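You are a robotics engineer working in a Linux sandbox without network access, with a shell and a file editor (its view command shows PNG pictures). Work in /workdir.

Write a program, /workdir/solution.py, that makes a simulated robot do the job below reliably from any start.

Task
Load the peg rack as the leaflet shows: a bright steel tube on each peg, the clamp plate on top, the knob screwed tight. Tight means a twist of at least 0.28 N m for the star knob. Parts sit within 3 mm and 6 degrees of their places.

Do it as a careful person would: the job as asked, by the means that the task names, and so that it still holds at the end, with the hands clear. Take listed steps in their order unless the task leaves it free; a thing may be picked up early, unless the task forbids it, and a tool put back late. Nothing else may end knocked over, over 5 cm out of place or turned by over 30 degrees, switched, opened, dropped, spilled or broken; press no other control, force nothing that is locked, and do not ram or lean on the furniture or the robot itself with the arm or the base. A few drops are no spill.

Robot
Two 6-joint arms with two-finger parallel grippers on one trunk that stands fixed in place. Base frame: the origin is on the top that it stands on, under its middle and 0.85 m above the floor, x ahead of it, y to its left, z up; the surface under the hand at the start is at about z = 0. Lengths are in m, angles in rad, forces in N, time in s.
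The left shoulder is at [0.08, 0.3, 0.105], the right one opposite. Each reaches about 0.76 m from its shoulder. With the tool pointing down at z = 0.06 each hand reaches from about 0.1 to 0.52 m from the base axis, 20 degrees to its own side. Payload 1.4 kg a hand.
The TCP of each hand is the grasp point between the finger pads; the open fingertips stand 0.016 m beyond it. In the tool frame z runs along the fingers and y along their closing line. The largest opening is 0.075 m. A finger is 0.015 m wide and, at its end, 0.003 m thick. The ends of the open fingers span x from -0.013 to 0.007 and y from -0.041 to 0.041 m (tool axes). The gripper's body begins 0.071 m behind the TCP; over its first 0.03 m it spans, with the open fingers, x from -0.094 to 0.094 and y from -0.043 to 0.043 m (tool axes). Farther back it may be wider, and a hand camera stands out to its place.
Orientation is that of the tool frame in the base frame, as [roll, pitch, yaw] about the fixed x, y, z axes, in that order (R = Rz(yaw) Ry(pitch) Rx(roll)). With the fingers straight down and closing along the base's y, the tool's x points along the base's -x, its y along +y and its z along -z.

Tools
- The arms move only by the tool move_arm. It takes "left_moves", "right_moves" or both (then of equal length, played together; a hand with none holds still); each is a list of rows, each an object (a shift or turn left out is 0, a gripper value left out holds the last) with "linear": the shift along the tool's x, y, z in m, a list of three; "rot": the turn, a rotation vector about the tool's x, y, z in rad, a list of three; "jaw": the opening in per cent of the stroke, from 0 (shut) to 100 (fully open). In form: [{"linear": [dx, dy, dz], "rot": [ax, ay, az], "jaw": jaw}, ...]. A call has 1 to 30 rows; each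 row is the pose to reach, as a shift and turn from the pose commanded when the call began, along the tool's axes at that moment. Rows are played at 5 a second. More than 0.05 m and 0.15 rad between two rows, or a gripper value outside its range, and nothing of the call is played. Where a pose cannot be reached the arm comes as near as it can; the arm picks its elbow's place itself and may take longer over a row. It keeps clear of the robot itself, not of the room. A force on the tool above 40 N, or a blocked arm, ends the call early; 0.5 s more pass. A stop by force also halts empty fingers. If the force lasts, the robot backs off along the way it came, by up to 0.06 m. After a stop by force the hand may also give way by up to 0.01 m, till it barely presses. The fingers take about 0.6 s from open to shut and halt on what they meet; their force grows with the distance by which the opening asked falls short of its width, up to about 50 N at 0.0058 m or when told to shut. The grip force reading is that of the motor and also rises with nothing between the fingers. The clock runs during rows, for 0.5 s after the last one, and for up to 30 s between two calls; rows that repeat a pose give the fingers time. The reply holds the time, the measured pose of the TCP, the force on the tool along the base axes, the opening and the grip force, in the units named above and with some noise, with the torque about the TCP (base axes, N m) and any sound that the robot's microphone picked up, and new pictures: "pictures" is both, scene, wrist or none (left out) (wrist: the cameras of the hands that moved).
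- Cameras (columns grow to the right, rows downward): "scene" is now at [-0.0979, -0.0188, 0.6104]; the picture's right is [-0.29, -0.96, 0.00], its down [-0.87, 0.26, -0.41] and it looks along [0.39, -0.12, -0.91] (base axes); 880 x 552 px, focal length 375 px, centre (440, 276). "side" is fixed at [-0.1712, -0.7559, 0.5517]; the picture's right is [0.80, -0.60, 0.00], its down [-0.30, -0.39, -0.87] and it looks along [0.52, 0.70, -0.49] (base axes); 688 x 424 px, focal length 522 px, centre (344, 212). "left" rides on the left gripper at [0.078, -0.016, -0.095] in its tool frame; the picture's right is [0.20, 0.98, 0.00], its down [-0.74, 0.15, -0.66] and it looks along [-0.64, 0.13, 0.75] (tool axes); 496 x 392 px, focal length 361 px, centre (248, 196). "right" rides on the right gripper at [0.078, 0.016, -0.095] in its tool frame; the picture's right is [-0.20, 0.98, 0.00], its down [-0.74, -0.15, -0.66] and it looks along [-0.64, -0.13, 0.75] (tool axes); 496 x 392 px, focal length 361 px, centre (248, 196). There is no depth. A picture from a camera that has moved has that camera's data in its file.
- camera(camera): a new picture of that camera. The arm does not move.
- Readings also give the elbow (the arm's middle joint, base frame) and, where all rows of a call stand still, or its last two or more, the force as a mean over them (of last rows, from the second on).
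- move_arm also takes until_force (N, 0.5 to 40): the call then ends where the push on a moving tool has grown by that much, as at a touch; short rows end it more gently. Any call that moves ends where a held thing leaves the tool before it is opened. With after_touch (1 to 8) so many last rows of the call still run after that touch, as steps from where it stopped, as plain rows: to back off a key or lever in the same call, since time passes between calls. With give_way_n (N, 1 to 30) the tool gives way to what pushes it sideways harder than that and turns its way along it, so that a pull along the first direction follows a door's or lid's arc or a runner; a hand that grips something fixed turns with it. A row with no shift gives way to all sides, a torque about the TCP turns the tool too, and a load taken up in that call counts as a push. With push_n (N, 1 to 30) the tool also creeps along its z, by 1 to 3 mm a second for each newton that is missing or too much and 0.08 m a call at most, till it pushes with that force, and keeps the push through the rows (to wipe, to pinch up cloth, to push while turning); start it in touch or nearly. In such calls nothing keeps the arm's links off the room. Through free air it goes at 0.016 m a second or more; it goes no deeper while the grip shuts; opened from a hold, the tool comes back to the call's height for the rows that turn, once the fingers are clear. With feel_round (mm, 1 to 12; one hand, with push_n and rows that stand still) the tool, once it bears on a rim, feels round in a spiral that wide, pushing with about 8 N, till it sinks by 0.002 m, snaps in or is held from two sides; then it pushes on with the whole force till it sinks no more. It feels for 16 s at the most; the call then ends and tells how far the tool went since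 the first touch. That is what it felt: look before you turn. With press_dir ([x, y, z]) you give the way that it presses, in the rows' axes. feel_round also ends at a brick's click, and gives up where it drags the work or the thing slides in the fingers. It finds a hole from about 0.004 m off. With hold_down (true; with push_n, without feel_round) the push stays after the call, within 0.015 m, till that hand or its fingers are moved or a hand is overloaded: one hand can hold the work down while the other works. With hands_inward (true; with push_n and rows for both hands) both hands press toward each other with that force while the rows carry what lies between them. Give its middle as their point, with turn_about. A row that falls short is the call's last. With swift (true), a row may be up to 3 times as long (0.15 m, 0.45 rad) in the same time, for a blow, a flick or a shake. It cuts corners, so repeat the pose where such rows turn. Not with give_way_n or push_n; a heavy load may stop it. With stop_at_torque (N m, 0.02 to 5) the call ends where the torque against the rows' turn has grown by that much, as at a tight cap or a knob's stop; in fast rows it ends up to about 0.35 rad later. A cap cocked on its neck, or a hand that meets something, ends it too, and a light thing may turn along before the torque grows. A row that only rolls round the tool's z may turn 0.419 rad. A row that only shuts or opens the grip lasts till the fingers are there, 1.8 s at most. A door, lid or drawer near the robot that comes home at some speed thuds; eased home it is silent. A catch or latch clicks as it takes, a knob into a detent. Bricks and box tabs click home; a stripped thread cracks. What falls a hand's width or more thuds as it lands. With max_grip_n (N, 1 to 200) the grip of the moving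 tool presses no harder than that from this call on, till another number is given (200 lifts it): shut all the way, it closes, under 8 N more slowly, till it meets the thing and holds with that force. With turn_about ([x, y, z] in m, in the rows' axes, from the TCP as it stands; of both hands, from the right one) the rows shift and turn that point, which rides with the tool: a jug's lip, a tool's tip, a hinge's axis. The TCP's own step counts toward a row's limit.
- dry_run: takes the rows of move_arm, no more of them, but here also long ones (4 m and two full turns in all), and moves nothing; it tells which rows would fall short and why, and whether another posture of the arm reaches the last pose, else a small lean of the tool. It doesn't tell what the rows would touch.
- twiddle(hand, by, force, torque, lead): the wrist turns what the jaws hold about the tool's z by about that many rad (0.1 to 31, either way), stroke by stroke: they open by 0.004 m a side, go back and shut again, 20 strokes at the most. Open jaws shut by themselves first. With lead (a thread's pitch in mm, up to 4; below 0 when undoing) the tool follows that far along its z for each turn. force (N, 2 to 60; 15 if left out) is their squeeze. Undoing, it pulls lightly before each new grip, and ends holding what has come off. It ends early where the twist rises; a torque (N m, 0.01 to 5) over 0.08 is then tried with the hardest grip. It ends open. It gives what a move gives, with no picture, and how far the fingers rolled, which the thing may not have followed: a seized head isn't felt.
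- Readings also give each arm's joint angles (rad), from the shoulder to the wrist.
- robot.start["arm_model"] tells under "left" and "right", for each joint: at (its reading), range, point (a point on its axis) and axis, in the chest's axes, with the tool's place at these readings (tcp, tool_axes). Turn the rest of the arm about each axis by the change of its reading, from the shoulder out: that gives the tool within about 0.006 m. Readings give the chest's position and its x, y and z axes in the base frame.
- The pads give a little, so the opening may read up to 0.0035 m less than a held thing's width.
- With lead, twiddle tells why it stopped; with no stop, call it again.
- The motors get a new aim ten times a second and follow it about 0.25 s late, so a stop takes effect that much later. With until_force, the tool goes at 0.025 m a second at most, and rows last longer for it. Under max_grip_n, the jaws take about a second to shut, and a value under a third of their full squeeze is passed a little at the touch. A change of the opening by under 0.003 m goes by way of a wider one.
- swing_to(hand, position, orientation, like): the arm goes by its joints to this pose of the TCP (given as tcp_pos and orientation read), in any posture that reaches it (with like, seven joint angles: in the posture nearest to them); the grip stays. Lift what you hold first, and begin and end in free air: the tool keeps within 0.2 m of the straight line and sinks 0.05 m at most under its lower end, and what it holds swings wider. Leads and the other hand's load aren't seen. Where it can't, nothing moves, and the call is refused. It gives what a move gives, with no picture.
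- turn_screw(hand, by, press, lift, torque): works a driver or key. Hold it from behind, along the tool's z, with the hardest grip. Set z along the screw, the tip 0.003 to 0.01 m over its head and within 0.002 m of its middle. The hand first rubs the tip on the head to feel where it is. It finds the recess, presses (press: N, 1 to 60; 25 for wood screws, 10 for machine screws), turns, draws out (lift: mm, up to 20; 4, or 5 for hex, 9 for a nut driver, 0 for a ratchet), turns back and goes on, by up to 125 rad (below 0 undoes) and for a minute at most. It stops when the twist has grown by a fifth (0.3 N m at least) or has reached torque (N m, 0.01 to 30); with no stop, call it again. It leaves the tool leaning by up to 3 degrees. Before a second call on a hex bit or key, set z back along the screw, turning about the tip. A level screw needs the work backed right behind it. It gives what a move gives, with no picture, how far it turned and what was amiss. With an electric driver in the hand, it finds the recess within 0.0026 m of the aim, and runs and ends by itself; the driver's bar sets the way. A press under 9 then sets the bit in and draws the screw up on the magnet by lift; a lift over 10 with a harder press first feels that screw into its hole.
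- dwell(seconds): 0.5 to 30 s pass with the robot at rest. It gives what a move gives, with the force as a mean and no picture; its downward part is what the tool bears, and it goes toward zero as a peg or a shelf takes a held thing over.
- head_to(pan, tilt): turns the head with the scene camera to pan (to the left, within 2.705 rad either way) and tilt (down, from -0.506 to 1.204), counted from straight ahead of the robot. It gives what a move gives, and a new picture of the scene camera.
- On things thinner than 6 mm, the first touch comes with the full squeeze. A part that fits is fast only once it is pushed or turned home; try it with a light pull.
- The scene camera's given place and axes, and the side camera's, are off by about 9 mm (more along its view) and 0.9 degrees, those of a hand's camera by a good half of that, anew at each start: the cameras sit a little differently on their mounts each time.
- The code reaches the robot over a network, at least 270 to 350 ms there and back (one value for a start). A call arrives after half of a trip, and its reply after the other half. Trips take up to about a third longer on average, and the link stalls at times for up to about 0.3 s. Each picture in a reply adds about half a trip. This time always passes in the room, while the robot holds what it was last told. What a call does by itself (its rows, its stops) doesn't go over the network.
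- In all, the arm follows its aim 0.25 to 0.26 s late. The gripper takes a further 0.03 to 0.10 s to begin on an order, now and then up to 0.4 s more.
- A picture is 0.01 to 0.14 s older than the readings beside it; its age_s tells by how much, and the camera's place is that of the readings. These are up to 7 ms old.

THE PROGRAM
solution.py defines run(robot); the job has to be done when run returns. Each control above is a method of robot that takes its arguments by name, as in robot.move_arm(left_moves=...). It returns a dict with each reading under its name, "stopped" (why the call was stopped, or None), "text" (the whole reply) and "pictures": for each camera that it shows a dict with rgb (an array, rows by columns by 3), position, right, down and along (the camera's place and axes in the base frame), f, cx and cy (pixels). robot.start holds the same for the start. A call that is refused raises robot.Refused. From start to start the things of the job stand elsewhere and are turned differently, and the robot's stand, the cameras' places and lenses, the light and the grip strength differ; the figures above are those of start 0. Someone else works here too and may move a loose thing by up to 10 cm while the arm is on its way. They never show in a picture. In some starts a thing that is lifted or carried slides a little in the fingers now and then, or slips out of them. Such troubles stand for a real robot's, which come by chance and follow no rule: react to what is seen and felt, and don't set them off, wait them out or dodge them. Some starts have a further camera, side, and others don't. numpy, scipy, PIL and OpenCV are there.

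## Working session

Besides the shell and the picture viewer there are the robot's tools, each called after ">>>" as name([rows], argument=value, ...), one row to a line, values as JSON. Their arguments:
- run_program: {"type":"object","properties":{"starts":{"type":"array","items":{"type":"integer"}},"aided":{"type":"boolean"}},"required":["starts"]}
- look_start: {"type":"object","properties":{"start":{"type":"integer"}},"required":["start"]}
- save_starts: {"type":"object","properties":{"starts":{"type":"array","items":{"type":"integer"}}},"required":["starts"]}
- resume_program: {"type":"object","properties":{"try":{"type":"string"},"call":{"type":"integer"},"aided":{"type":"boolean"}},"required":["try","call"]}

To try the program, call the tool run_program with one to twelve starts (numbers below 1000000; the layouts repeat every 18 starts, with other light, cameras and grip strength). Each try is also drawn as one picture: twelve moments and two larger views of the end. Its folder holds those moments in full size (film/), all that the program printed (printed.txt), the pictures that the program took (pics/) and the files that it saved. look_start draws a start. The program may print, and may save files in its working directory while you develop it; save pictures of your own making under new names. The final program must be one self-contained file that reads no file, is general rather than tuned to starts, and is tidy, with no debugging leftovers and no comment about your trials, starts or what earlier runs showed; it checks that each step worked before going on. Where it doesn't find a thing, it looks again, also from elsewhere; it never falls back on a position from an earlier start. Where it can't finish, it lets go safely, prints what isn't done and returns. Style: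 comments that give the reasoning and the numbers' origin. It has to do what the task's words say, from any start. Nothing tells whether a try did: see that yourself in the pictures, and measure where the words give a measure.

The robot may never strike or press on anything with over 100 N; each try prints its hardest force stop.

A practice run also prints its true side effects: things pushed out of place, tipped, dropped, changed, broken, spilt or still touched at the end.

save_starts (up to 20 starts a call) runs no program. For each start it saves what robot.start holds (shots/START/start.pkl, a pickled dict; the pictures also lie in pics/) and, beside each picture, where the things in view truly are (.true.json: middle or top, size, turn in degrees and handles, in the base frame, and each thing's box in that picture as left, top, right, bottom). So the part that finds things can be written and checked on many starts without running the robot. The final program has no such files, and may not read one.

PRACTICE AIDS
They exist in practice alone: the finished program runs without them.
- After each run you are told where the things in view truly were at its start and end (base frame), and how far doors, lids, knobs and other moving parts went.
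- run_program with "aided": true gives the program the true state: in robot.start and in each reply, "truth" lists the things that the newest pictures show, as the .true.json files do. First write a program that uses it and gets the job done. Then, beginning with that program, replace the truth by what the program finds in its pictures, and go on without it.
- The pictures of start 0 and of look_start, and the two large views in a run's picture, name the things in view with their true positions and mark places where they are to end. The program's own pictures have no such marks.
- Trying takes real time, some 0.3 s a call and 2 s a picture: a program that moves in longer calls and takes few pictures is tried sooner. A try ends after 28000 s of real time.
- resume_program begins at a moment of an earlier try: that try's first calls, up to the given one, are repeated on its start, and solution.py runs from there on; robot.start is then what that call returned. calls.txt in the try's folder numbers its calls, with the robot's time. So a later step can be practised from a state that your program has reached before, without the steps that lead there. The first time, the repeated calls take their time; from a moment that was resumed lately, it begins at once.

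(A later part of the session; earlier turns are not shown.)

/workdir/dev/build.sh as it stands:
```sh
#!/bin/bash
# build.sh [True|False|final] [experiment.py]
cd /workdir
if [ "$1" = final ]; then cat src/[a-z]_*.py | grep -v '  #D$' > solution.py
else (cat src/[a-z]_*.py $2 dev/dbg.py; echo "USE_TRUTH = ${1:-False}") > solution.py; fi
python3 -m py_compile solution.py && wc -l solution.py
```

```bash
cd /workdir; cat src/f_plan.py
```

```text
# ----------------------------------------------------------------------------------- planning

# The robot's own mast and the feet of its arms.
TRUNK = Thing(Kind("trunk", None, [(0, 0, 58, 0, 45), (0, 0, 25, 0, 700),
                                   (60, 300, 62, 0, 150), (60, -300, 62, 0, 150)]), np.eye(4))
# The robot refuses poses in which a hand comes about this near the axis of the arm's foot and of
# its upper arm (see Arm.upper_arm), as dry runs tell.
GUARD = np.array([0.075] * 2 + [0.06] * 6)
SPINS = np.arange(36) * np.pi / 18
APPROACH, CLOSE = 0.05, 0.033   # the hand looks at a part from this far back along its fingers
LIFT = 0.04


def clearances(bench, middles, radii, also=None):
    """How far sets of balls stay from the ground, from each known thing and, last, from clutter."""
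    near = abs((middles[..., :2] - bench.board[:2, 3]) @ bench.board[:2, :2]) - BOARD_HALF
    board = np.maximum(near.max(-1), middles[..., Z] - BOARD_TOP)
    gaps, things = [np.minimum(middles[..., Z], board)], [TRUNK, bench.rack] + bench.mounted + bench.loose
    for thing in things + [also] if also and also not in things else things:
        local, gap = apply(inv(thing.T), middles), np.inf
        for x, y, radius, low, high in thing.kind.bulk:
            out = np.hypot(local[..., X] - x, local[..., Y] - y) - radius
            up = abs(local[..., Z] - (low + high) / 2) - (high - low) / 2
            gap = np.minimum(gap, np.hypot(np.maximum(out, 0), np.maximum(up, 0))
                             + np.minimum(np.maximum(out, up), 0))
        gaps.append(gap)
    cells = np.moveaxis((middles - CELLS[0, 0, 0]) / CELL, -1, 0)
    gaps.append(map_coordinates(bench.distance, cells, order=1, mode="nearest"))
    return np.stack([(gap - radii).min(-1) for gap in gaps], -1)


def crowding(gaps, margin):
    """A cost that is 0 with the margin kept and 1 at a touch, and grows fast beyond."""
    return (np.maximum(1 - gaps / margin, 0) ** 2 + 200 * np.maximum(-gaps, 0)).sum(-1)


def folding(arm, q, middles, radii):
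    """A cost for the hand's nearness to its own arm. That limit is vague, so the cost rises gently."""
    hand = slice(len(FOREARM_BALLS) + len(WRIST_BALLS), None)
    gaps = norm(middles[..., hand, None, :] - arm.upper_arm(q)[..., None, :, :], axis=-1)
    return np.maximum(1 - (gaps - radii[hand, None] - GUARD).min((-1, -2)) / 0.03, 0) ** 2


def posture_cost(bench, arm, poses, gap, also=None):
    """The cost of passing through tool poses (last axis), and the joint angles for them.

    Clutter is known from one side only and so too large: it costs, but doesn't forbid. What has
    failed costs too, so that it is tried again only when there is nothing else.
    """
    q = arm.solve(poses, 0.035)
    cost = np.full(q.shape[:-2], np.inf)
    able = ~np.isnan(q).any((-1, -2))
    if able.any():
        balls = arm.balls(q[able], gap)
        gaps = clearances(bench, *balls, also).min(-2)
        room = np.minimum(q[able] - LOWEST, HIGHEST - q[able]).min(-2)
        cramped = (np.maximum(1 - room / 0.2, 0) ** 2).sum(-1) / 2 + folding(arm, q[able], *balls).max(-1)
        failed = sum(2 * np.exp(-2 * norm(q[able] - failure, axis=-1).min(-1)) for failure in arm.failures)
        cost[able] = np.where(gaps[:, :-1].min(-1) > 0, crowding(gaps, 0.012) + cramped + failed, np.inf)
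    return cost, q


def load_balls(part):
    """Balls that fill a part in the hand."""
    balls = []
    for x, y, radius, low, high in part.kind.bulk:
        size = min(radius, max((high - low) / 2, 0.012))
        ring = around(12) * (radius - size) if radius - size > 0.004 else np.zeros((1, 2))
        heights = np.linspace(low + size / 2, high - size / 2, int((high - low) / 0.02) + 1)
        balls += [(x + u, y + v, z, size * 1.1) for u, v in ring for z in heights]
    balls = np.array(balls)
    return np.c_[apply(part.T, balls[:, :3]), balls[:, 3]]


def route(bench, arm, goal, gap):
    """A smooth joint path to goal that keeps clear of everything, timed as rows.

    It is a Bezier curve whose inner points are found by sampling round the best so far.
    """
    random = np.random.default_rng(len(arm.failures))
    load = load_balls(arm.load) if arm.load else NO_BALLS

    def curves(inner, count):
        t = np.linspace(0, 1, count)[:, None]
        ends = np.broadcast_to([arm.aim, goal], inner.shape[:-2] + (2, 6))
        points = np.concatenate([ends[..., :1, :], inner, ends[..., 1:, :]], -2)
        return ([1, 4, 6, 4, 1] * t ** np.arange(5) * (1 - t) ** np.arange(4, -1, -1)) @ points

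    def costs(inner):
        q = curves(inner, 28)
        middles, radii = arm.balls(q, gap, load)
        out = links(q * [0, 1, 1, 1, 0, 0])[1][..., X, 3:] - WRIST_OUT + 0.025
        gaps = np.concatenate([out, clearances(bench, middles, radii)], -1)
        # Next to the ends the hand is among things by design; from there it must win room.
        way = norm(np.diff(middles[:, :, [5, 3, 0]], axis=1), axis=-1).max(-1)
        margin = 0.025 if len(arm.viewpoints) > 1 else 0.045
        crowd = crowding(gaps, margin) + folding(arm, q, middles, radii)
        least = gaps[:, 1:-1, :-1] - np.minimum(gaps[:, :1, :-1], 0)   # no tighter than it stands now
        return (way * (1 + 8 * (crowd[:, 1:] + crowd[:, :-1]))).sum(1), least.min((1, 2))

    straight = np.linspace(arm.aim, goal, 5)[1:4]
    inner = straight - np.linspace(0, 1.5, 7)[:, None, None] * [0, 0.35, 0, 0.2, 0, 0]   # ever higher arcs
    scatter = np.array([0.15, 0.15, 0.15, 0.2, 0.1, 0.15])
    for attempt in range(8):
        cost, least = costs(np.clip(inner, LOWEST + 0.03, HIGHEST - 0.03, out=inner))
        order = np.argsort(cost)
        best, clear = inner[order[0]], least[order[0]]
        if attempt > 1 and clear > 0.01:
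            break
        leaders = inner[order[:4]]
        inner = np.r_[leaders, np.repeat(leaders, 7, 0) + scatter * 0.8 ** attempt * random.normal(size=(28, 3, 6))]
    log('route',arm.hand,attempt,round(clear,4),round(cost.min(),2))  #D
    if clear < -0.003:
        raise Setback(f"no clear way for the {arm.hand} arm")
    path = curves(best, 80)
    # The joints trail their commands unequally, which bends the path in step with the speed. So
    # that is 0.16 m/s in the open and a quarter of it next to things, and eases in and out.
    room = clearances(bench, *arm.balls(path[1:], gap, load)).min(-1)
    way = np.r_[0, np.cumsum(stride(path, 0.032, 0.11) / np.clip(room / 0.05, 0.25, 1) + 1e-6)]
    speed = np.ones(int(way[-1]) + 4)
    speed[[0, -1]], speed[[1, -2]] = 0.3, 0.65
    marks = np.cumsum(speed) / speed.sum() * way[-1]
    return np.stack([np.interp(marks, way, joint) for joint in path.T], -1)


def viewpoint(bench, arm, target):
    """Joint angles from which the hand camera sees target from high up, unlike those before."""
    leans = turn(X, np.radians([-25, 0, 25]))[:, None] @ turn(Y, np.radians(np.arange(-45, 46, 15)))
    # The target is to lie in the upper half of the picture, clear of the fingers.
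    distances = np.array([0.22, 0.26, 0.32, 0.4])
    aims = apply(arm.mount(), distances[:, None] * [0, -0.2, 1])
    poses = shift(*target) @ turn(Z, SPINS[:, None, None]) @ leans.reshape(-1, 1, 4, 4) @ DOWN @ shift(*-aims.T)
    steep = ((poses @ arm.mount())[..., Z, 3] - target[Z]) / distances
    poses[(poses[..., Z, 3] < 0.15) | (steep < 0.5)] = np.nan
    cost, q = posture_cost(bench, arm, poses[..., None, :, :], STROKE)
    q = q[..., 0, :]
    # An arm that is not yet calibrated may be 2 cm off, so it keeps well over the stud.
    cost += 0.2 * abs(q[..., 4:]).sum(-1) + 5 * distances + 1 - steep + 40 * np.maximum(0.185 - poses[..., Z, 3], 0)
    for earlier in arm.viewpoints:
        cost += 2 * np.exp(-norm(q - earlier, axis=-1))
    if not np.isfinite(cost).any():
        return None
    return q.reshape(-1, 6)[np.nanargmin(cost)]


def grips(kind):
    """The tool's poses in a part's frame, for each tilt about the line on which the fingers close."""
    along = kind.grip - kind.slant * (1 - np.cos(kind.tilts))
    return shift(z=along) @ turn(Y, kind.tilts) @ DOWN @ shift(z=-kind.beyond)


def overhand(tools):
    """A cost for how far tools lean. The fingers are to come from above and close about level."""
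    cost = 0.4 * (1 + tools[..., Z, Z]) + 3 * tools[..., Z, Y] ** 2
    return np.where((tools[..., Z, Z] < -0.5) & (abs(tools[..., Z, Y]) < 0.3), cost, np.inf)


def pick_options(bench, arm, thing):
    """Cost, joint angles over the part, and the part's frame for each (end, tilt, spin) of a grip."""
    kind, T = thing.kind, thing.T
    if not thing.standing:   # spin 0 closes the fingers level
        T = T @ turn(Z, np.arctan2(T[Z, Y], T[Z, X]))
    lying_tube = kind is TUBE and not thing.standing
    frames = np.array([T, T @ DOWN] if lying_tube else [T])[:, None, None] @ turn(Z, SPINS)
    tools = frames @ grips(kind)[:, None]
    poses = np.stack([tools, tools @ shift(z=-APPROACH / 2), shift(z=LIFT) @ tools, tools @ shift(z=-APPROACH)], -3)
    poses[np.isinf(overhand(tools))] = np.nan
    cost, q = posture_cost(bench, arm, poses, kind.width + 0.012, thing)
    # From low down a part is measured less well, and a lying tube is hardly told from its shadow.
    glancing = np.maximum((tools @ arm.mount())[..., Z, Z] + 0.5, 0)
    return cost + overhand(tools) + (12 if lying_tube else 2) * glancing, q[..., -1, :], frames[:, 0]


class Slot:
    """Where a part is to go. Lowered from hover, it first meets something at entry (heights over T).

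    It fits in so many of the SPINS, and may be brought in a grip of up to this tilt. cost is that
    of the further way from a spare place.
    """

    def __init__(self, kind, T, entry=0.0, hover=0.04, spins=len(SPINS), tilt=np.pi, cost=0.0):
        self.kind, self.T, self.entry, self.hover = kind, T, entry, hover
        self.spins, self.tilt, self.cost = spins, tilt, cost
        self.on_rack, self.known = entry > 0, {}

    def options(self, bench, arm):
        """Cost and joint angles over the slot for each (tilt, spin) with which the part can go there."""
        if arm not in self.known:
            tilts = self.kind.tilts[:, None]
            tools = self.T @ turn(Z, SPINS) @ grips(self.kind)[:, None]
            # The knob's first stroke is to engage its thread, so there has to be room to turn.
            poses = [tools @ turn(Z, angle) for angle in (0.6, 1.2) if self.on_rack and self.kind is KNOB]
            poses = np.stack(poses + [shift(z=height) @ tools for height in (0, self.hover / 2, self.hover)], -3)
            poses[np.isinf(overhand(tools)) | (abs(tilts) > self.tilt)] = np.nan
            cost, q = posture_cost(bench, arm, poses, self.kind.width + 0.008)
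            # Tilted toward its camera's side, the hand sees the rack from low down, and so less of it.
            self.known[arm] = cost + overhand(tools) + self.on_rack * np.maximum(-tilts - 0.3, 0), q[..., -1, :]
        return self.known[arm]


class Plan:
    """The cheapest way for an arm to take a thing to a slot, if need be near given joint angles."""

    def __init__(self, arm, thing, slot, picks, places, near):
        (pick_cost, pick_q, frames), (place_cost, place_q) = picks, places
        if near is not None:
            pick_cost = pick_cost + 1.5 * abs(pick_q - near).sum(-1)
        end, tilt, spin = np.nonzero(np.isfinite(pick_cost))
        fits = (spin[:, None] - np.arange(len(SPINS))) % (len(SPINS) // slot.spins) == 0
        travel = abs(pick_q[end, tilt, spin, None] - place_q[tilt]).sum(-1)
        cost = pick_cost[end, tilt, spin, None] + place_cost[tilt] + 0.03 * travel + slot.cost
        cost[~fits | np.isnan(cost)] = np.inf
        best, last = np.unravel_index(cost.argmin(), cost.shape)
        end, tilt, spin = end[best], tilt[best], spin[best]
        self.arm, self.thing, self.slot, self.cost = arm, thing, slot, cost.min()
        self.frame, self.grip = frames[end, spin], grips(thing.kind)[tilt]
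        self.over_part, self.over_slot = pick_q[end, tilt, spin], place_q[tilt, last]
        self.info = (round(float(self.cost),2),round(float(pick_cost[end,tilt,spin]),2),round(float(place_cost[tilt,last]),2),round(np.degrees(thing.kind.tilts[tilt])))  #D


def cheapest(plans):
    return min((plan for plan in plans if plan and np.isfinite(plan.cost)), key=lambda plan: plan.cost, default=None)


def best_plan(bench, arms, things, slots, near=None):
    plans = []
    for arm, thing in product(arms, things):
        picks = pick_options(bench, arm, thing)
        if np.isfinite(picks[0]).any():
            plans += [Plan(arm, thing, slot, picks, slot.options(bench, arm), near) for slot in slots]
    return cheapest(plans)


def spare_slots(bench, arms, kind, rests, count, goals):
    """Free places on the ground near the rack, from which a part can go on to one of the goals."""
    spots = bench.rack.place + np.mgrid[-0.12:0.121:0.02, -0.3:0.301:0.02, 0:1].reshape(3, -1).T
    radius = kind.bulk[:, 2].max() if len(rests) == 1 else kind.height / 2 + 0.005
    levels = bench.level(spots[:, None, :2] + around(8) * (radius + 0.008))
    spots[:, Z] = levels[:, 0]
    room = clearances(bench, spots[:, None] + [0, 0, 0.02], np.array([radius]))[:, 1:].min(1)
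    cost = np.where((np.ptp(levels, axis=1) == 0) & (room > 0.012),
                    20 * np.maximum(0.05 - room, 0) + norm(spots - bench.rack.place, axis=1), np.inf)
    slots = []
    for _ in range(count):
        spot = spots[cost.argmin()]
        for rest in rests if np.isfinite(cost.min()) else ():
            onward = best_plan(bench, arms, [Thing(kind, shift(*spot) @ rest)], goals)
            if onward:   # the extra pick costs as much as a touch would
                slots.append(Slot(kind, onward.thing.T, cost=onward.cost + cost.min() + 1))
        cost[norm(spots - spot, axis=1) < 0.055] = np.inf
    return slots


def relay(bench, arms, thing, goals):
    """A plan that stands the thing on a spare place, on its way to one of the goals. If it lies
    too awkwardly for that, it is first laid down elsewhere."""
    kind = thing.kind
    bench.loose.remove(thing)
    upright = spare_slots(bench, arms, kind, kind.rests[:1], 10, goals)
    plan = best_plan(bench, arms, [thing], upright)
    if not thing.standing and (plan is None or plan.cost > 5):
        lying = [rest for rest in kind.rests if rest[Z, Z] < 0.9][::2]
        plan = cheapest([plan, best_plan(bench, arms, [thing], spare_slots(bench, arms, kind, lying, 6, upright))])
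    bench.loose.append(thing)
    return plan


def choose(bench, arms, things, slots):
    """The plan for this round: straight to the rack, or by way of a spare place if that is easier."""
    plan = best_plan(bench, arms, things, slots)
    if plan is None or plan.cost > 3:
        plan = cheapest([plan] + [relay(bench, arms, thing, slots) for thing in things])
    if plan is None:
        raise Setback(f"no hand can bring the {things[0].kind.name} to the rack")
    return plan
```

```bash
cd /workdir; cat src/g_job.py; cat dev/dbg.py
```

```text
# ------------------------------------------------------------------------------------ the job

PLATE_FOOT = DISC_TOP + TUBE.height - 0.010   # the plugs under its pads reach 10 mm into the tubes
KNOB_FOOT = PLATE_FOOT + PLATE.height
LEAD_IN = 0.007   # the knob slides this far over the stud before its thread begins
PITCH = 0.0015
# Twists in N m, over what the wrist reads while the knob runs free. Once the knob is down they
# grow by TWIST_RATE for each radian. The task asks for 0.28, and from 0.7 on the loose rack turns.
TWIST_ENOUGH, TWIST_AIM, TWIST_RATE = 0.40, 0.52, 1.6
PATIENCE = 8   # setbacks after which the job is given up


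class Job:
    def __init__(self, robot):
        self.robot, self.bench = robot, Bench()
        self.arms = [Arm(robot, "left"), Arm(robot, "right")]
        self.head_mount, self.rigour = np.eye(4), 1.0
        self.twists, self.tight = [], False

    # Looking over the bench

    def travel(self, arm, goal, gap=None, look=False):
        arm.offset, arm.refuge = np.zeros(6), None
        path = route(self.bench, arm, goal, max(gap or 0, arm.gap))
        arm.move(path, gap, rest=2 if look else 0, look=look)

    def park(self, *arms):
        for arm in arms:
            if abs(arm.q - PARK).max() > 0.1:
                self.travel(arm, PARK)

    def make_way(self, arm):
        self.park(*(other for other in self.arms if other is not arm))

    def begin(self):
        """Raises both hands straight out of whatever they hang over, folds the arms back, and
        finds the kit."""
        for arm in self.arms:
            raised = arm.q - [0, 0.35, 0, 0.2, 0, 0]
            arm.move(np.r_[np.linspace(arm.q, raised, 7), np.linspace(raised, PARK, 16)], STROKE, rest=0)
            arm.take_over()
        pan = self.robot.start["head pan, tilt"][0]
        for turned in (0, -0.4, 0.4, -0.8, 0.8):
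            mount = self.bench.find_kit(self.head_view(pan + turned))
            if mount is not None:
                self.head_mount = mount
                return
        raise Setback("the rack was not found")

    def head_view(self, pan):
        view = View(self.robot.head_to(pan=float(pan), tilt=1.05)["pictures"]["scene"])
        view.pose = view.pose @ self.head_mount
        for arm in self.arms:
            arm.mask(view)
        return view

    def survey(self):
        """Looks where the loose parts and everything else stand now. Returns the picture."""
        bench = self.bench
        self.park(*self.arms)
        view = self.head_view(np.arctan2(bench.rack.place[Y], bench.rack.place[X] + 0.15))
        robot = ~view.free
        bench.follow_rack(view)
        bench.update(bench.look_over(view, self.rigour))
        log('survey',[(t.kind.name[:2]+'L'*(not t.standing)+'!'*t.sure,t.place.round(3),round(getattr(t,'score',1),2)) for t in bench.loose])  #D
        shot('survey',view,[t.shape for t in bench.loose],[inv(view.pose)@t.T for t in bench.loose])  #D
        bench.map_clutter(view, robot)
        return view

    def scan(self, kind, overview):
        """Searches with the hand cameras for a part that the head does not see, beginning where
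        the head's view is blocked."""
        bench = self.bench
        places = np.mgrid[0.1:0.47:0.04, -0.46:0.47:0.04, 0:1].reshape(3, -1).T + [0, bench.rack.place[Y], 0.02]
        places = places[within_reach(places) & (clearances(bench, places[:, None], np.zeros(1)).min(1) > 0)]
        places = places[np.argsort(overview.shows(overview.project(places)), kind="stable")]
        while len(places) and not any(thing.kind is kind for thing in bench.loose):
            arm = min(self.arms, key=lambda arm: norm(arm.foot[:3, 3] - places[0]))
            q, places = viewpoint(bench, arm, places[0]), places[1:]
            if q is not None:
                self.calibrate(arm)
                self.travel(arm, q, STROKE, look=True)
                view = arm.view()
                near = norm(places - view.pose[:3, 3], axis=1) < 0.4
                places = places[~(near & view.shows(view.project(places)))]
                found = [thing for thing in bench.look_over(view, self.rigour) if thing.kind is kind]
                log('scan',arm.hand,len(places),[(t.place.round(3),round(t.score,2)) for t in found])  #D
                shot('scan',view,[t.shape for t in found],[inv(view.pose)@t.T for t in found])  #D
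                bench.loose += [Thing(kind, thing.T, sure=True) for thing in found]

    # Looking at the rack with a hand camera

    def sight(self, arm, part=None, in_hand=False):
        """Fits the rack, what is on it and one more part to the arm's last picture.

        That calibrates the arm, and corrects the part's pose: in the tool's frame if it is in the
        hand, else in the base frame. Returns whether the part is seen.
        """
        view, things = arm.view(), [thing for thing in [self.bench.rack] + self.bench.mounted if thing is not part]
        shapes = [thing.kind.shapes[0] for thing in things + [part] if thing]
        prior = np.eye(12)
        if in_hand:   # it can slide and pivot between the flat fingers, but hardly move across them
            prior[6:, 6:] = spread(0.004, 0.001, 0.004, 0.01, part.kind.pivot, 0.2)
        else:         # on the rack it can only sit too high, or turned
            prior[6:, 6:] = spread(0.0005, 0.0005, 0.004, 0.01, 0.01, 0.3)

        def poses(x):
            back = inv(view.pose @ nudge(x))
            fixed = [back @ thing.T for thing in things]
            return fixed + [(inv(arm.mount()) if in_hand else back) @ part.moved(x[6:])] if part else fixed

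        def fit(search):
            start = np.zeros(12)
            if search:
                slid, _ = view.slide(view.edges(shapes[:len(things)], poses(start)), 75, 3)
                start[3:5] = slid[1] / view.focal, -slid[0] / view.focal
            if part:
                start[6:] = self.first_guess(view, part, poses(start)[-1], in_hand)
            prior[:6, :6] = arm.prior(arm.camera)
            x, covariance, borne, seen = view.fit(shapes, poses, prior, start, (8, 6, 4, 3, 2, 1.5, 1, 1))
            log('sight',arm.hand,'x',(x*1000).round(1),'n',borne.astype(int),(borne/np.maximum(seen,1)).round(2))  #D
            shot('sight',view,shapes,poses(x),(arm.mount(),arm.gap,arm.q,things,part and part.kind.name,part and part.T,in_hand))  #D
            rack_share = borne[:len(things)].sum() / max(seen[:len(things)].sum(), 60)
            return x, covariance, rack_share, borne[-1] / max(seen[-1], 10)

        x, covariance, rack_share, part_share = fit(search=len(arm.viewpoints) < 3)
        if rack_share < 0.55:   # the rack may have been pushed
            arm.doubt = arm.doubt + UNCALIBRATED / 4
            x, covariance, rack_share, part_share = fit(search=True)
        if rack_share < 0.5:
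            return False
        arm.learn(arm.camera, x[:6], covariance[:6, :6])
        if part and part_share > 0.45:
            part.T = part.moved(x[6:])
        return not part or part_share > 0.45

    def first_guess(self, view, part, seen, in_hand):
        """Where to begin the fit of a part that may have slid in the fingers or been turned."""
        if in_hand:
            slides = np.arange(-12, 13, 3) * MM
            guesses = [(x, 0, z, 0, pivot, 0)
                       for x, z, pivot in product(slides, slides, np.arange(-3, 4) * part.kind.pivot * 1.5)]
        else:
            spins = np.arange(-7, 7) * np.pi / 49 if part.kind is KNOB else [0]
            guesses = [(0, 0, z, 0, 0, spin) for z, spin in product(np.arange(-4, 11, 2) * MM, spins)]
        parent, shapes = seen @ inv(part.T), part.kind.shapes[:1]
        scores = [view.slide(view.edges(shapes, [parent @ part.moved(np.array(x))]), 2, 2)[1]
                  - 3 * norm(x[:3]) - 0.2 * abs(x[4]) for x in guesses]
        return guesses[np.argmax(scores)]

    def view_rack(self, arm, part=None):
        """Looks at the rack from a new side. Returns whether it is seen, with the part on it."""
        q = viewpoint(self.bench, arm, self.bench.rack.place + [0, 0, 0.06 if self.bench.mounted else 0.03])
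        if q is None:
            raise Setback(f"the {arm.hand} hand cannot get a view of the rack")
        self.travel(arm, q, STROKE, look=True)
        if self.sight(arm, part):
            arm.viewpoints.append(q)
            return True
        arm.failures.append(q)
        return False

    def calibrate(self, arm):
        """Three views of the rack from unlike postures tell the arm's errors apart."""
        self.make_way(arm)
        while len(arm.viewpoints) < 3:
            if not self.view_rack(arm):
                raise Setback(f"the {arm.hand} camera does not make out the rack")

    def confirm(self, arm, part):
        """Checks, if need be from other sides, that a mounted part is there. Returns how far over
        its place it sits."""
        place = part.T
        if not (self.sight(arm, part) or any(self.view_rack(arm, part) for _ in range(2))):
            self.bench.mounted.remove(part)
            raise Setback(f"the {part.kind.name} is not seen on the rack")
        log('seated',((part.T-place)[:3,3]*1000).round(1))  #D
        excess, part.T = part.place[Z] - place[Z, 3], place
        return excess

    # Taking a part

    def find_again(self, arm, thing):
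        """Measures the thing, and what stands round it, in the hand camera's picture."""
        bench, view, stood = self.bench, arm.view(), thing.standing
        for other in [bench.rack] + bench.mounted:
            view.hide(view.silhouette(other, 1))
        near = [other for other in bench.loose if norm(other.place - thing.place) < 0.08]
        thing.sure = False
        for other in sorted(near, key=lambda other: norm(other.place - view.pose[:3, 3])):
            if other is thing or view.shows(view.project(other.place[None]))[0]:
                # 36 pixels are about half a tube's width.
                candidates = bench.spot(view, other.kind, other.kind.rests, [other.place], 36, 2)
                seen = bench.pick_out(view, candidates, 1, 2, 0.6)
                log('again',other is thing,[(round(s.score,2),((s.place-other.place)*1000).round(1),s.T[:3,2].round(2)) for s in seen])  #D
                if other is thing: shot('again',view,[s.shape for s in seen],[inv(view.pose)@s.T for s in seen],(arm.mount(),arm.gap,arm.q,thing,bench.board))  #D
                if seen and seen[0].score > 0.4:
                    other.T, other.sure = seen[0].T, True
        if not thing.sure:
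            bench.blanks.append(thing)
            raise Setback(f"the {thing.kind.name} is not where it was seen")
        if thing.standing != stood:
            raise Setback(f"the {thing.kind.name} does not rest as it seemed to")

    def approach(self, plan):
        """Brings the open fingers round the plan's part. Returns the plan as it was adapted."""
        bench, arm, thing, kind = self.bench, plan.arm, plan.thing, plan.thing.kind
        self.travel(arm, plan.over_part, kind.width + 0.012, look=True)
        for looks in range(6):
            self.find_again(arm, thing)
            plan = best_plan(bench, [arm], [thing], [plan.slot], arm.q)
            if plan is None:
                raise Setback(f"the {kind.name} cannot be gripped as it lies")
            tool = plan.frame @ plan.grip
            way = change(arm.tool(), tool @ shift(z=-CLOSE))
            log('replan',plan.info,(way*1000).round())  #D
            if norm(way[:3]) > 0.035 or norm(way[3:]) > 0.25:
                self.travel(arm, plan.over_part, look=True)
                continue
            # The fingers open as wide as keeps them clearest of both the part and its neighbours.
            gaps = kind.width + np.array([0.008, 0.012, 0.018, 0.026])
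            gap = gaps[np.argmin([posture_cost(bench, arm, tool @ shift(z=[0, -0.02]), gap)[0] for gap in gaps])]
            last = looks > 0 and norm(way[:3]) < 0.005
            arm.settle(tool @ shift(z=-CLOSE), tool[:3, Z], 0.0012, 3, gap=gap, look=not last)
            if last:
                arm.refuge = tool @ shift(z=-APPROACH)
                arm.move(arm.line(tool, 0.006))
                log('at',gap,(change(tool,arm.tool())*1000).round(1))  #D
                if norm(change(tool, arm.tool())[:3]) > 0.007:
                    raise Setback(f"the fingers are held up on their way round the {kind.name}")
                return plan
        raise Setback(f"the {kind.name} does not stay where it is")

    def take(self, plan):
        """Picks the plan's part up. Returns the plan as it was adapted."""
        plan = self.approach(plan)
        arm, thing, kind = plan.arm, plan.thing, plan.thing.kind
        arm.move(gap=0, rest=2)
        log('grip',arm.gap,arm.reply[arm.hand+'_gripper_force'])  #D
        if not arm.grips(kind):
            thing.sure = False
            raise Setback(f"the fingers missed the {kind.name}")
        # Shutting has centred the part and squared it to the fingers; it keeps its spin.
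        held = inv(arm.tool()) @ plan.frame
        axis = held[:3, Z] * [1, 0, 1]
        held = nudge(np.r_[0, -held[Y, 3], 0, np.cross(held[:3, Z], axis / norm(axis))]) @ held
        held[Y, 3] = 0
        if kind is PLATE or (kind is KNOB and thing.standing):
            held = held @ inv(plan.frame) @ thing.T
        self.bench.loose.remove(thing)
        arm.load, arm.source = Thing(kind, held), arm.tool()
        arm.refuge = shift(z=LIFT) @ arm.source
        arm.move(arm.line(arm.refuge, 0.012), rest=0)
        if not arm.grips(kind):
            raise Setback(f"the {kind.name} slipped out")
        return plan

    # Putting it down

    def put(self, plan):
        """Carries the held part to the slot and lowers it there, with a few newtons at the end."""
        arm, slot, part = plan.arm, plan.slot, plan.arm.load

        def tool_at(height):
            now = inv(slot.T) @ arm.tool() @ part.T
            spin, step = np.arctan2(now[Y, X] - now[X, Y], now[X, X] + now[Y, Y]), 2 * np.pi / slot.spins
            if slot.spins < len(SPINS):
                spin = np.round(spin / step) * step
            return shift(z=height) @ slot.T @ turn(Z, spin) @ inv(part.T)

        def height():
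            return (arm.tool() @ part.T)[Z, 3] - slot.T[Z, 3]

        def look():
            if not self.sight(arm, part, in_hand=True):
                raise Setback(f"the {arm.hand} camera does not make out both rack and {part.kind.name}")

        # Over the rack the part comes in above the tops of the tubes.
        self.travel(arm, arm.above(plan.over_slot, 0.035 * slot.on_rack), look=slot.on_rack)
        # If it catches, it is tried again a little to either side, first along the camera's view,
        # which is what the pictures tell least well.
        for aside in np.array([(0, 0), (0, 0), (1.5, 0), (-1.5, 0), (0, 1.5), (0, -1.5), (3, 0), (-3, 0)]) * MM:
            if slot.on_rack:
                look()
                arm.settle(tool_at(slot.entry + 0.005), PLUMB, 0.002, 2, look=True)
                look()
            top, arm.refuge = tool_at(slot.entry + (0.004 if slot.on_rack else 0.01)), tool_at(slot.hover)
            top[:2, 3] += top[:2, :2] @ aside
            arm.settle(top, PLUMB, 0.0007 if slot.on_rack else 0.003)
            log('over',((arm.tool()-top)[:3,3]*1000).round(1))  #D
            for depth in (slot.entry - 0.012, -0.004) if slot.entry > 0.015 else (-0.004,):
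                arm.move(arm.line(shift(z=depth + slot.T[Z, 3] - (top @ part.T)[Z, 3]) @ top, 0.004))
                log('down',round(depth,3),round(height(),4),((arm.tool()-top)[:3,3]*1000).round(1),arm.reply[arm.hand+'_ft_force'])  #D
                if height() > depth + 0.008:
                    break
            if not arm.grips(part.kind):
                raise Setback(f"the {part.kind.name} slipped out")
            if height() < part.kind.seated or not slot.on_rack:
                return
            self.withdraw(arm)
        raise Setback(f"the {part.kind.name} does not go on")

    def release(self, arm):
        """Lets the part go and rises from it."""
        arm.move(gap=arm.load.kind.width + 0.008, rest=3)
        arm.load = None
        self.withdraw(arm)

    def open_slots(self):
        """Where the part may go that the leaflet asks for next."""
        bench, rack = self.bench, self.bench.rack.T
        if bench.missing(TUBE):
            entry = PEG_TOP - DISC_TOP
            seats = [Thing(TUBE, rack @ shift(*peg * MM, DISC_TOP + TUBE.height / 2)) for peg in PEGS]
            return [Slot(TUBE, seat.T, entry, entry + 0.012, tilt=0.7) for seat in seats if not among(seat, bench.mounted)]
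        if bench.missing(PLATE):
            entry = STUD_TOP - PLATE_FOOT - 0.008
            return [Slot(PLATE, rack @ shift(z=PLATE_FOOT + PLATE.height / 2), entry, entry + 0.012, spins=6)]
        return [Slot(KNOB, rack @ shift(z=STUD_TOP - LEAD_IN + KNOB.height / 2), LEAD_IN, LEAD_IN + 0.008, tilt=0)]

    def round(self):
        """Looks over the bench and brings one part to the rack, or nearer to it."""
        bench = self.bench
        overview = self.survey()
        if not bench.missing(KNOB):
            return self.screw(self.back_to_knob())
        kind = self.open_slots()[0].kind
        self.scan(kind, overview)
        things = [thing for thing in bench.loose if thing.kind is kind]
        if not things:
            bench.blanks, self.rigour = [], 0.7
            raise Setback(f"no {kind.name} was found")
        plan = choose(bench, self.arms, things, self.open_slots())
        while len(plan.arm.viewpoints) < 3:
            self.calibrate(plan.arm)
            plan = choose(bench, self.arms, things, self.open_slots())
        arm, slot = plan.arm, plan.slot
        log('PLAN',kind.name,arm.hand,plan.thing.place.round(3),plan.thing.T[:3,2].round(1),'->',slot.on_rack,slot.T[:3,3].round(3),slot.T[:3,2].round(1),plan.info,plan.over_part.round(2),plan.over_slot.round(2))  #D
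        self.make_way(arm)
        self.put(self.take(plan))
        if not slot.on_rack:
            bench.loose.append(Thing(kind, slot.T, sure=True))
            return self.release(arm)
        bench.mounted.append(Thing(kind, slot.T))
        arm.source = None
        if kind is KNOB:
            return self.screw(arm)
        self.release(arm)
        if self.confirm(arm, bench.mounted[-1]) > 0.005:
            raise Setback(f"the {kind.name} sits too high")

    # Screwing the knob down

    def about_stud(self, angle, sink=0.0):
        """The motion that turns something clockwise about the stud and lowers it."""
        rack = self.bench.rack.T
        return rack @ shift(z=-sink) @ turn(Z, -angle) @ inv(rack)

    def stroke(self, arm):
        """Turns the gripped knob as far as the wrist can. Returns whether it has come tight.

        The robot's own stop on torque is set off by the joints' friction, so the turn is made in
        steps, each so short that it could not take the twist past TWIST_AIM.
        """
        def excess(reading):
            return max(reading - min(np.median(self.twists), 0.25), 0)

        start, angle, strained = arm.tool(arm.aim), 0.0, 0.0
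        while True:
            # After a new grip the twist is soon back where it was, so the last few steps count.
            step = (TWIST_AIM - min(max(map(excess, self.twists[-4:]), default=0), TWIST_ENOUGH)) / TWIST_RATE
            angle += step
            goal = self.about_stud(angle, PITCH * angle / (2 * np.pi)) @ start
            if np.isnan(arm.solve(goal)).any():
                return False
            arm.refuge = shift(z=0.03) @ goal
            arm.move([arm.solve(goal)])
            self.twists.append(arm.reply[arm.hand + "_ft_torque"][Z])
            twist = excess(self.twists[-1])
            if twist > .1: st(arm,'twist %.2f'%twist)  #D
            if twist > TWIST_ENOUGH:
                return True
            strained = strained + step if twist > 0.15 else 0
            if strained > 1:
                raise Setback("the rack turns with the knob")

    def regrip(self, arm, seat):
        """Turns the open hand back round the knob as far as the wrist goes, and grips it anew.

        The fingers are long enough to hold it at any height of its way down, so the hand always
        grips a little over its final seat.
        """
        arm.load = None
        arm.move(gap=KNOB.width + 0.016, rest=3)
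        across = arm.tool()[:2, Y]
        level = (shift(*seat[:3, 3]) @ turn(Z, np.arctan2(-across[X], across[Y]))
                 @ shift(z=KNOB.grip + 0.003) @ DOWN @ shift(z=-KNOB.beyond))
        way_back = arm.solve(self.about_stud(-0.12 * np.arange(40)) @ level, 0.04)
        able = np.isfinite(way_back[:, 0])
        if not able[:4].any():
            raise Setback(f"the {arm.hand} hand cannot turn round the star knob")
        first = able.argmax()
        arm.move(way_back[first:][np.logical_and.accumulate(able[first:])], rest=0)
        arm.refuge = shift(z=0.03) @ arm.tool(arm.aim)
        arm.settle(arm.tool(arm.aim), PLUMB, 0.0015, 2)
        arm.move(gap=0, rest=2)
        if not arm.grips(KNOB):
            raise Setback("the fingers missed the star knob")
        arm.load, arm.source = Thing(KNOB, inv(arm.tool()) @ seat), None

    def screw(self, arm):
        """Screws the knob down stroke by stroke. The hand holds it or is round it to begin with."""
        knob = self.bench.mounted[-1]
        knob.T = self.bench.rack.T @ shift(z=KNOB_FOOT + KNOB.height / 2)
        for _ in range(30):   # its six turns take about ten
            if arm.load and self.stroke(arm):
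                break
            self.regrip(arm, knob.T)
        else:
            raise Setback("the star knob does not come tight")
        self.release(arm)
        if self.confirm(arm, knob) > 0.004:
            raise Setback("the star knob binds before it is down")
        self.tight = True

    def back_to_knob(self):
        """Brings a hand round the knob that sits on the stud. Returns its arm."""
        slot = self.open_slots()[0]
        slot.hover = 0.03
        arm = min(self.arms, key=lambda arm: slot.options(self.bench, arm)[0].min())
        self.calibrate(arm)
        slot.known.clear()
        cost, q = slot.options(self.bench, arm)
        if np.isinf(cost.min()):
            raise Setback("no hand can turn the star knob")
        self.travel(arm, q.reshape(-1, 6)[cost.argmin()], KNOB.width + 0.016, look=True)
        if not self.sight(arm):
            raise Setback(f"the {arm.hand} camera does not make out the rack")
        arm.refuge = arm.tool(arm.aim)
        arm.move(arm.line(shift(z=-slot.hover) @ arm.refuge))
        return arm

    # When something has gone wrong

    def withdraw(self, arm):
        """Draws a hand back from close work."""
        refuge, arm.refuge = arm.refuge, None
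        if refuge is not None:
            if np.isfinite(arm.solve(refuge)).all():
                arm.move(arm.line(refuge), rest=2, look=True)
            else:
                self.rise(arm, refuge[Z, 3])

    def rise(self, arm, height):
        """Raises the tool to this height, if it is lower."""
        rise = height - arm.tool(arm.aim)[Z, 3]
        if rise > 0:
            arm.move([arm.above(arm.aim, rise * share) for share in np.linspace(0, 1, 7)[1:]], rest=2, look=True)

    def recover(self, arm):
        """Leaves the hand empty and over all parts. A part goes back to where it was taken from."""
        if arm.load and arm.source is not None:
            source = Thing(arm.load.kind, arm.source @ arm.load.T)
            if arm.grips(source.kind):
                self.withdraw(arm)
                self.travel(arm, arm.line(arm.source, start=shift(z=LIFT) @ arm.source)[0])
                arm.move(arm.line(arm.source, 0.004))
                arm.refuge = arm.source @ shift(z=-APPROACH)
            self.bench.loose.append(source)
        arm.load = None
        arm.move(gap=max(arm.gap, TUBE.width) + 0.008, rest=4)
        self.withdraw(arm)
        self.rise(arm, 0.1)


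def run(robot):
    job = Job(robot)

    def attempt(step, *arguments):
        try:
            step(*arguments)
            return True
        except (Setback, robot.Refused) as setback:
            print("Setback:", setback)
            log('SETBACK',setback)  #D
            return False

    setbacks = 0 if attempt(job.begin) else PATIENCE
    for _ in range(60):
        if job.tight or setbacks >= PATIENCE:
            break
        if not attempt(job.round):
            setbacks += 1
            for arm in job.arms:
                if abs(arm.q - PARK).max() > 0.1:
                    if arm.load is None or arm.grips(arm.load.kind):   # a slip is no fault of the posture
                        arm.failures.append(arm.aim)
                    any(attempt(job.recover, arm) for _ in range(3))
    for arm in job.arms:
        attempt(job.park, arm)
    left = [f"{job.bench.missing(kind)} {kind.name}" for kind in (TUBE, PLATE, KNOB) if job.bench.missing(kind)]
    if job.tight:
        print("The rack is loaded and the knob is tight.")
    else:
        print("Not done: the knob is not tight." + (" Not on the rack: " + ", ".join(left) if left else ""))


import pickle, time, traceback
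np.set_printoptions(precision=3, suppress=True, linewidth=200, legacy='1.25')
AIDED = False
_S = dict(n=0, t=0, truth=None, calls=0, shots=[])
def log(*a):
    with open('log.txt', 'a') as f: print(f"{_S['calls']:3d} {_S['t']:5.0f}", *a, file=f)
def shot(name, view, shapes, poses, extra=None):
    k = 2; im = cv2.resize(np.clip(view.image[..., ::-1], 0, 255).astype(np.uint8), None, fx=k, fy=k, interpolation=cv2.INTER_CUBIC)
    if shapes:
        free = view.free; view.free = np.ones_like(free) if name != 'sight' else free
        e = view.edges(shapes, poses); view.free = free
        if len(e.cues):
            off, w = view.match(e, 1)
            for p, g in zip(e.pixels, (w > .2) & (abs(off) < 1)): cv2.circle(im, tuple(((p + .5) * k - .5).round().astype(int).tolist()), 1, (0, 255, 255) if g else (0, 0, 255), -1)
    cv2.imwrite(f"d{_S['calls']:03d}_{name}.jpg", im, [1, 88])
    def plain(o):
        if isinstance(o, Thing): return (o.kind.name, o.T)
        if isinstance(o, (list, tuple)): return [plain(i) for i in o]
        return o
    _S['shots'].append(dict(name=name, call=_S['calls'], pic=_S['pic'], pose=view.pose, poses=poses, extra=plain(extra), truth=_S['truth']))
def st(arm, tag):
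    r = arm.reply; T = arm.tool()
    log(tag, 'tcp', (T[:3, 3] * 1000).round(1), 'q5', round(arm.q[5], 3), 'c-q', ((arm.command - arm.q) * 1000).round(), 'F', r[arm.hand + '_ft_force'], 'M', r[arm.hand + '_ft_torque'], 'gap', arm.gap,
        [(t['centre'][2], t['yaw']) for t in r.get('truth') or [] if t['name'] in ('star knob', 'clamp plate')] if r.get('pictures') else '', r['stopped'])
if 'TIGHT' not in globals(): TIGHT = lambda *a: 0
class _Proxy:
    def __init__(s, robot): s.r = robot; s.start = robot.start; s.Refused = robot.Refused; s.trail = []
    def __getattr__(s, name):
        def call(**kw):
            r = getattr(s.r, name)(**kw); _S['calls'] += 1; _S['t'] = r.get('time_s', _S['t'])
            if r.get('pictures'): _S['truth'] = r.get('truth'); _S['pic'] = list(r['pictures'].values())[0]
            if name == 'head_to': _S['shots'].append(dict(name='head', call=_S['calls'], pic=_S['pic'], truth=_S['truth']))
            s.trail.append((name, kw, {k: v for k, v in r.items() if k != 'pictures'}))
            heard = [l for l in r['text'].split('\n') if any(w in l.lower() for w in ('sound', 'heard', 'thud', 'short', 'microphone'))]
            if r.get('stopped') or heard: log('REPLY', name, r.get('stopped'), heard)
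            return r
        return call
_run = run
def run(robot):
    global AIDED
    AIDED = bool(robot.start.get('truth')) and USE_TRUTH
    p = _Proxy(robot); t = time.process_time()
    try: _run(p)
    except Exception: log(traceback.format_exc()); print(traceback.format_exc()[-400:])
    finally:
        log('cpu', round(time.process_time() - t))
        pickle.dump(_S['shots'], open('shots.pkl', 'wb')); pickle.dump(p.trail, open('trail.pkl', 'wb'))
```

```bash
cd /workdir; dev/build.sh False
```

```text
1869 solution.py
```

>>> run_program(starts=[0,5,8], aided=true)

```text
start 0: the program ran to its end; ended at 973 s after 238 calls; force stops 0; side effects: none; picture: runs/023_start0/film.png
truly, at the start (base frame, m): bright tube middle [0.406, 0.294, 0.016], turned 98.0 degrees; bright tube middle [0.349, 0.134, 0.042], turned 24.0 degrees; bright tube middle [0.404, 0.192, 0.03], turned -31.0 degrees; bright tube middle [0.136, -0.126, 0.03], turned -39.0 degrees; bright tube middle [0.253, 0.265, 0.042], turned -19.0 degrees; bright tube middle [0.173, 0.014, 0.03], turned -85.0 degrees; clamp plate middle [0.275, -0.2, 0.031], turned -70.0 degrees; star knob middle [0.163, -0.373, 0.016], turned 125.0 degrees; black cylinder middle [0.461, -0.136, 0.059], turned 58.0 degrees; black cylinder middle [0.41, -0.083, 0.059], turned 21.0 degrees; black cylinder middle [0.512, -0.081, 0.059], turned 95.0 degrees; wooden dowel middle [0.323, 0.54, 0.049], turned -55.0 degrees; emergency stop button middle [0.287, 0.536, 0.145], slid to 0.0 (shut 0.0, open 0.005); black cylinder middle [0.563, 0.078, 0.059], turned -90.0 degrees; black cylinder middle [0.46, -0.03, 0.059], turned -16.0 degrees; black cylinder middle [0.509, 0.024, 0.059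], turned -53.0 degrees
truly, at the end (base frame, m): bright tube middle [0.318, -0.055, 0.052], turned -156.0 degrees; bright tube middle [0.275, 0.02, 0.052], turned 13.0 degrees; bright tube middle [0.318, -0.005, 0.052], turned -58.0 degrees; bright tube middle [0.275, -0.081, 0.052], turned -59.0 degrees; bright tube middle [0.232, -0.055, 0.052], turned -58.0 degrees; bright tube middle [0.232, -0.005, 0.052], turned -95.0 degrees; clamp plate middle [0.275, -0.03, 0.091], turned -30.0 degrees; star knob middle [0.163, -0.373, 0.016], turned 125.0 degrees
truly, parts that move: emergency stop button slides from 0 (shut) to 5 (open) mm: 0 at the start, 0 to 0 on the way, 0 at the end; loose back film margin turns from -100 (shut) to 100 (open) degrees: -0 at the start, -0 to -0 on the way, -0 at the end; loose front film margin turns from -100 (shut) to 100 (open) degrees: 0.1 at the start, 0.1 to 0.1 on the way, 0.1 at the end
Setback: the left arm was stopped: stopped in row 1 (left hand): the held thing left the tool; the commanded pose is now the measured one
Setback: no hand can bring the star knob to the rack
Setback: no hand can bring the star knob to the rack
Setback: no hand can bring the star knob to the rack
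Setback: no hand can bring the star knob to the rack
Setback: no hand can bring the star knob to the rack
Setback: no hand can bring the star knob to the rack
Setback: no hand can bring the star knob to the rack
Not done: the knob is not tight. Not on the rack: 1 star knob

start 5: the program ran to its end; ended at 997 s after 281 calls; force stops 0; side effects: none; picture: runs/023_start5/film.png
truly, at the start (base frame, m): bright tube middle [0.172, 0.193, 0.03], turned 123.0 degrees; bright tube middle [0.147, -0.033, 0.03], turned -179.0 degrees; bright tube middle [0.396, 0.24, 0.03], turned 12.0 degrees; bright tube middle [0.417, 0.123, 0.03], turned -177.0 degrees; bright tube middle [0.153, 0.025, 0.03], turned -144.0 degrees; bright tube middle [0.253, 0.33, 0.03], turned -38.0 degrees; clamp plate middle [0.204, -0.196, 0.028], turned 1.0 degrees; star knob middle [0.33, -0.187, 0.028], turned -57.0 degrees; black cylinder middle [0.461, -0.136, 0.059], turned 58.0 degrees; loose back film margin middle [0.423, 0.501, 0.169], turned to -0.0 degrees (shut -100.0, open 100.0); black cylinder middle [0.41, -0.083, 0.059], turned 21.0 degrees; black cylinder middle [0.512, -0.081, 0.059], turned 95.0 degrees; emergency stop button middle [0.287, 0.536, 0.145], slid to 0.0 (shut 0.0, open 0.005); black cylinder middle [0.563, 0.078, 0.059], turned -90.0 degrees; black cylinder middle [0.46, -0.03, 0.059], turned -16.0 degrees; black cylinder middle [0.509, 0.024, 0.059], turned -53.0 degrees
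truly, at the end (base frame, m): bright tube middle [0.231, -0.055, 0.052], turned 94.0 degrees; bright tube middle [0.274, -0.08, 0.052], turned 151.0 degrees; bright tube middle [0.275, 0.02, 0.052], turned -28.0 degrees; bright tube middle [0.318, -0.004, 0.052], turned 162.0 degrees; bright tube middle [0.231, -0.005, 0.052], turned -154.0 degrees; bright tube middle [0.318, -0.055, 0.052], turned -18.0 degrees; clamp plate middle [0.275, -0.031, 0.091], turned -30.0 degrees; star knob middle [0.151, 0.129, 0.016], turned 87.0 degrees
truly, parts that move: loose back film margin turns from -100 (shut) to 100 (open) degrees: -0 at the start, -0 to -0 on the way, -0 at the end; emergency stop button slides from 0 (shut) to 5 (open) mm: 0 at the start, 0 to 0 on the way, 0 at the end; loose front film margin turns from -100 (shut) to 100 (open) degrees: 0.1 at the start, 0.1 to 0.1 on the way, 0.1 at the end
Setback: the fingers missed the star knob
Setback: the fingers missed the star knob
Setback: the fingers missed the star knob
Setback: the fingers missed the star knob
Setback: the fingers missed the star knob
Setback: the fingers missed the star knob
Setback: the fingers missed the star knob
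Setback: the fingers missed the star knob
Not done: the knob is not tight.

start 8: the program ran to its end; ended at 681 s after 186 calls; force stops 0; side effects: none; picture: runs/023_start8/film.png
truly, at the start (base frame, m): bright tube middle [0.378, 0.109, 0.03], turned 87.0 degrees; bright tube middle [0.143, 0.162, 0.03], turned 2.0 degrees; bright tube middle [0.198, 0.213, 0.042], turned -50.0 degrees; bright tube middle [0.399, 0.198, 0.03], turned 125.0 degrees; bright tube middle [0.275, 0.096, 0.042], turned -178.0 degrees; bright tube middle [0.167, -0.048, 0.03], turned 130.0 degrees; clamp plate middle [0.345, -0.204, 0.028], turned -1.0 degrees; star knob middle [0.296, -0.382, 0.016], turned -161.0 degrees; black cylinder middle [0.461, -0.136, 0.059], turned 58.0 degrees; black cylinder middle [0.41, -0.083, 0.059], turned 21.0 degrees; black cylinder middle [0.512, -0.081, 0.059], turned 95.0 degrees; wooden dowel middle [0.323, 0.54, 0.049], turned -55.0 degrees; emergency stop button middle [0.287, 0.536, 0.145], slid to 0.0 (shut 0.0, open 0.005); black cylinder middle [0.563, 0.078, 0.059], turned -90.0 degrees; black cylinder middle [0.46, -0.03, 0.059], turned -16.0 degrees; black cylinder middle [0.509, 0.024, 0.059], turned -53.0 degrees
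truly, at the end (base frame, m): bright tube middle [0.275, 0.02, 0.052], turned 65.0 degrees; bright tube middle [0.318, -0.055, 0.052], turned -39.0 degrees; bright tube middle [0.231, -0.055, 0.052], turned -70.0 degrees; bright tube middle [0.275, -0.08, 0.052], turned 65.0 degrees; bright tube middle [0.319, -0.005, 0.052], turned 165.0 degrees; bright tube middle [0.231, -0.005, 0.052], turned 143.0 degrees; clamp plate middle [0.274, -0.031, 0.091], turned 30.0 degrees; star knob middle [0.152, 0.24, 0.021], turned -134.0 degrees
truly, parts that move: emergency stop button slides from 0 (shut) to 5 (open) mm: 0 at the start, 0 to 0 on the way, 0 at the end; loose back film margin turns from -100 (shut) to 100 (open) degrees: -0 at the start, -0 to -0 on the way, -0 at the end; control box main switch turns from 0 (shut) to 90 (open) degrees: 0 at the start, 0 to 0 on the way, 0 at the end
Setback: the fingers missed the star knob
Setback: no hand can turn the star knob
Setback: no hand can turn the star knob
Setback: no hand can turn the star knob
Setback: no hand can turn the star knob
Setback: no hand can turn the star knob
Setback: no hand can turn the star knob
Setback: no hand can turn the star knob
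Not done: the knob is not tight.
```

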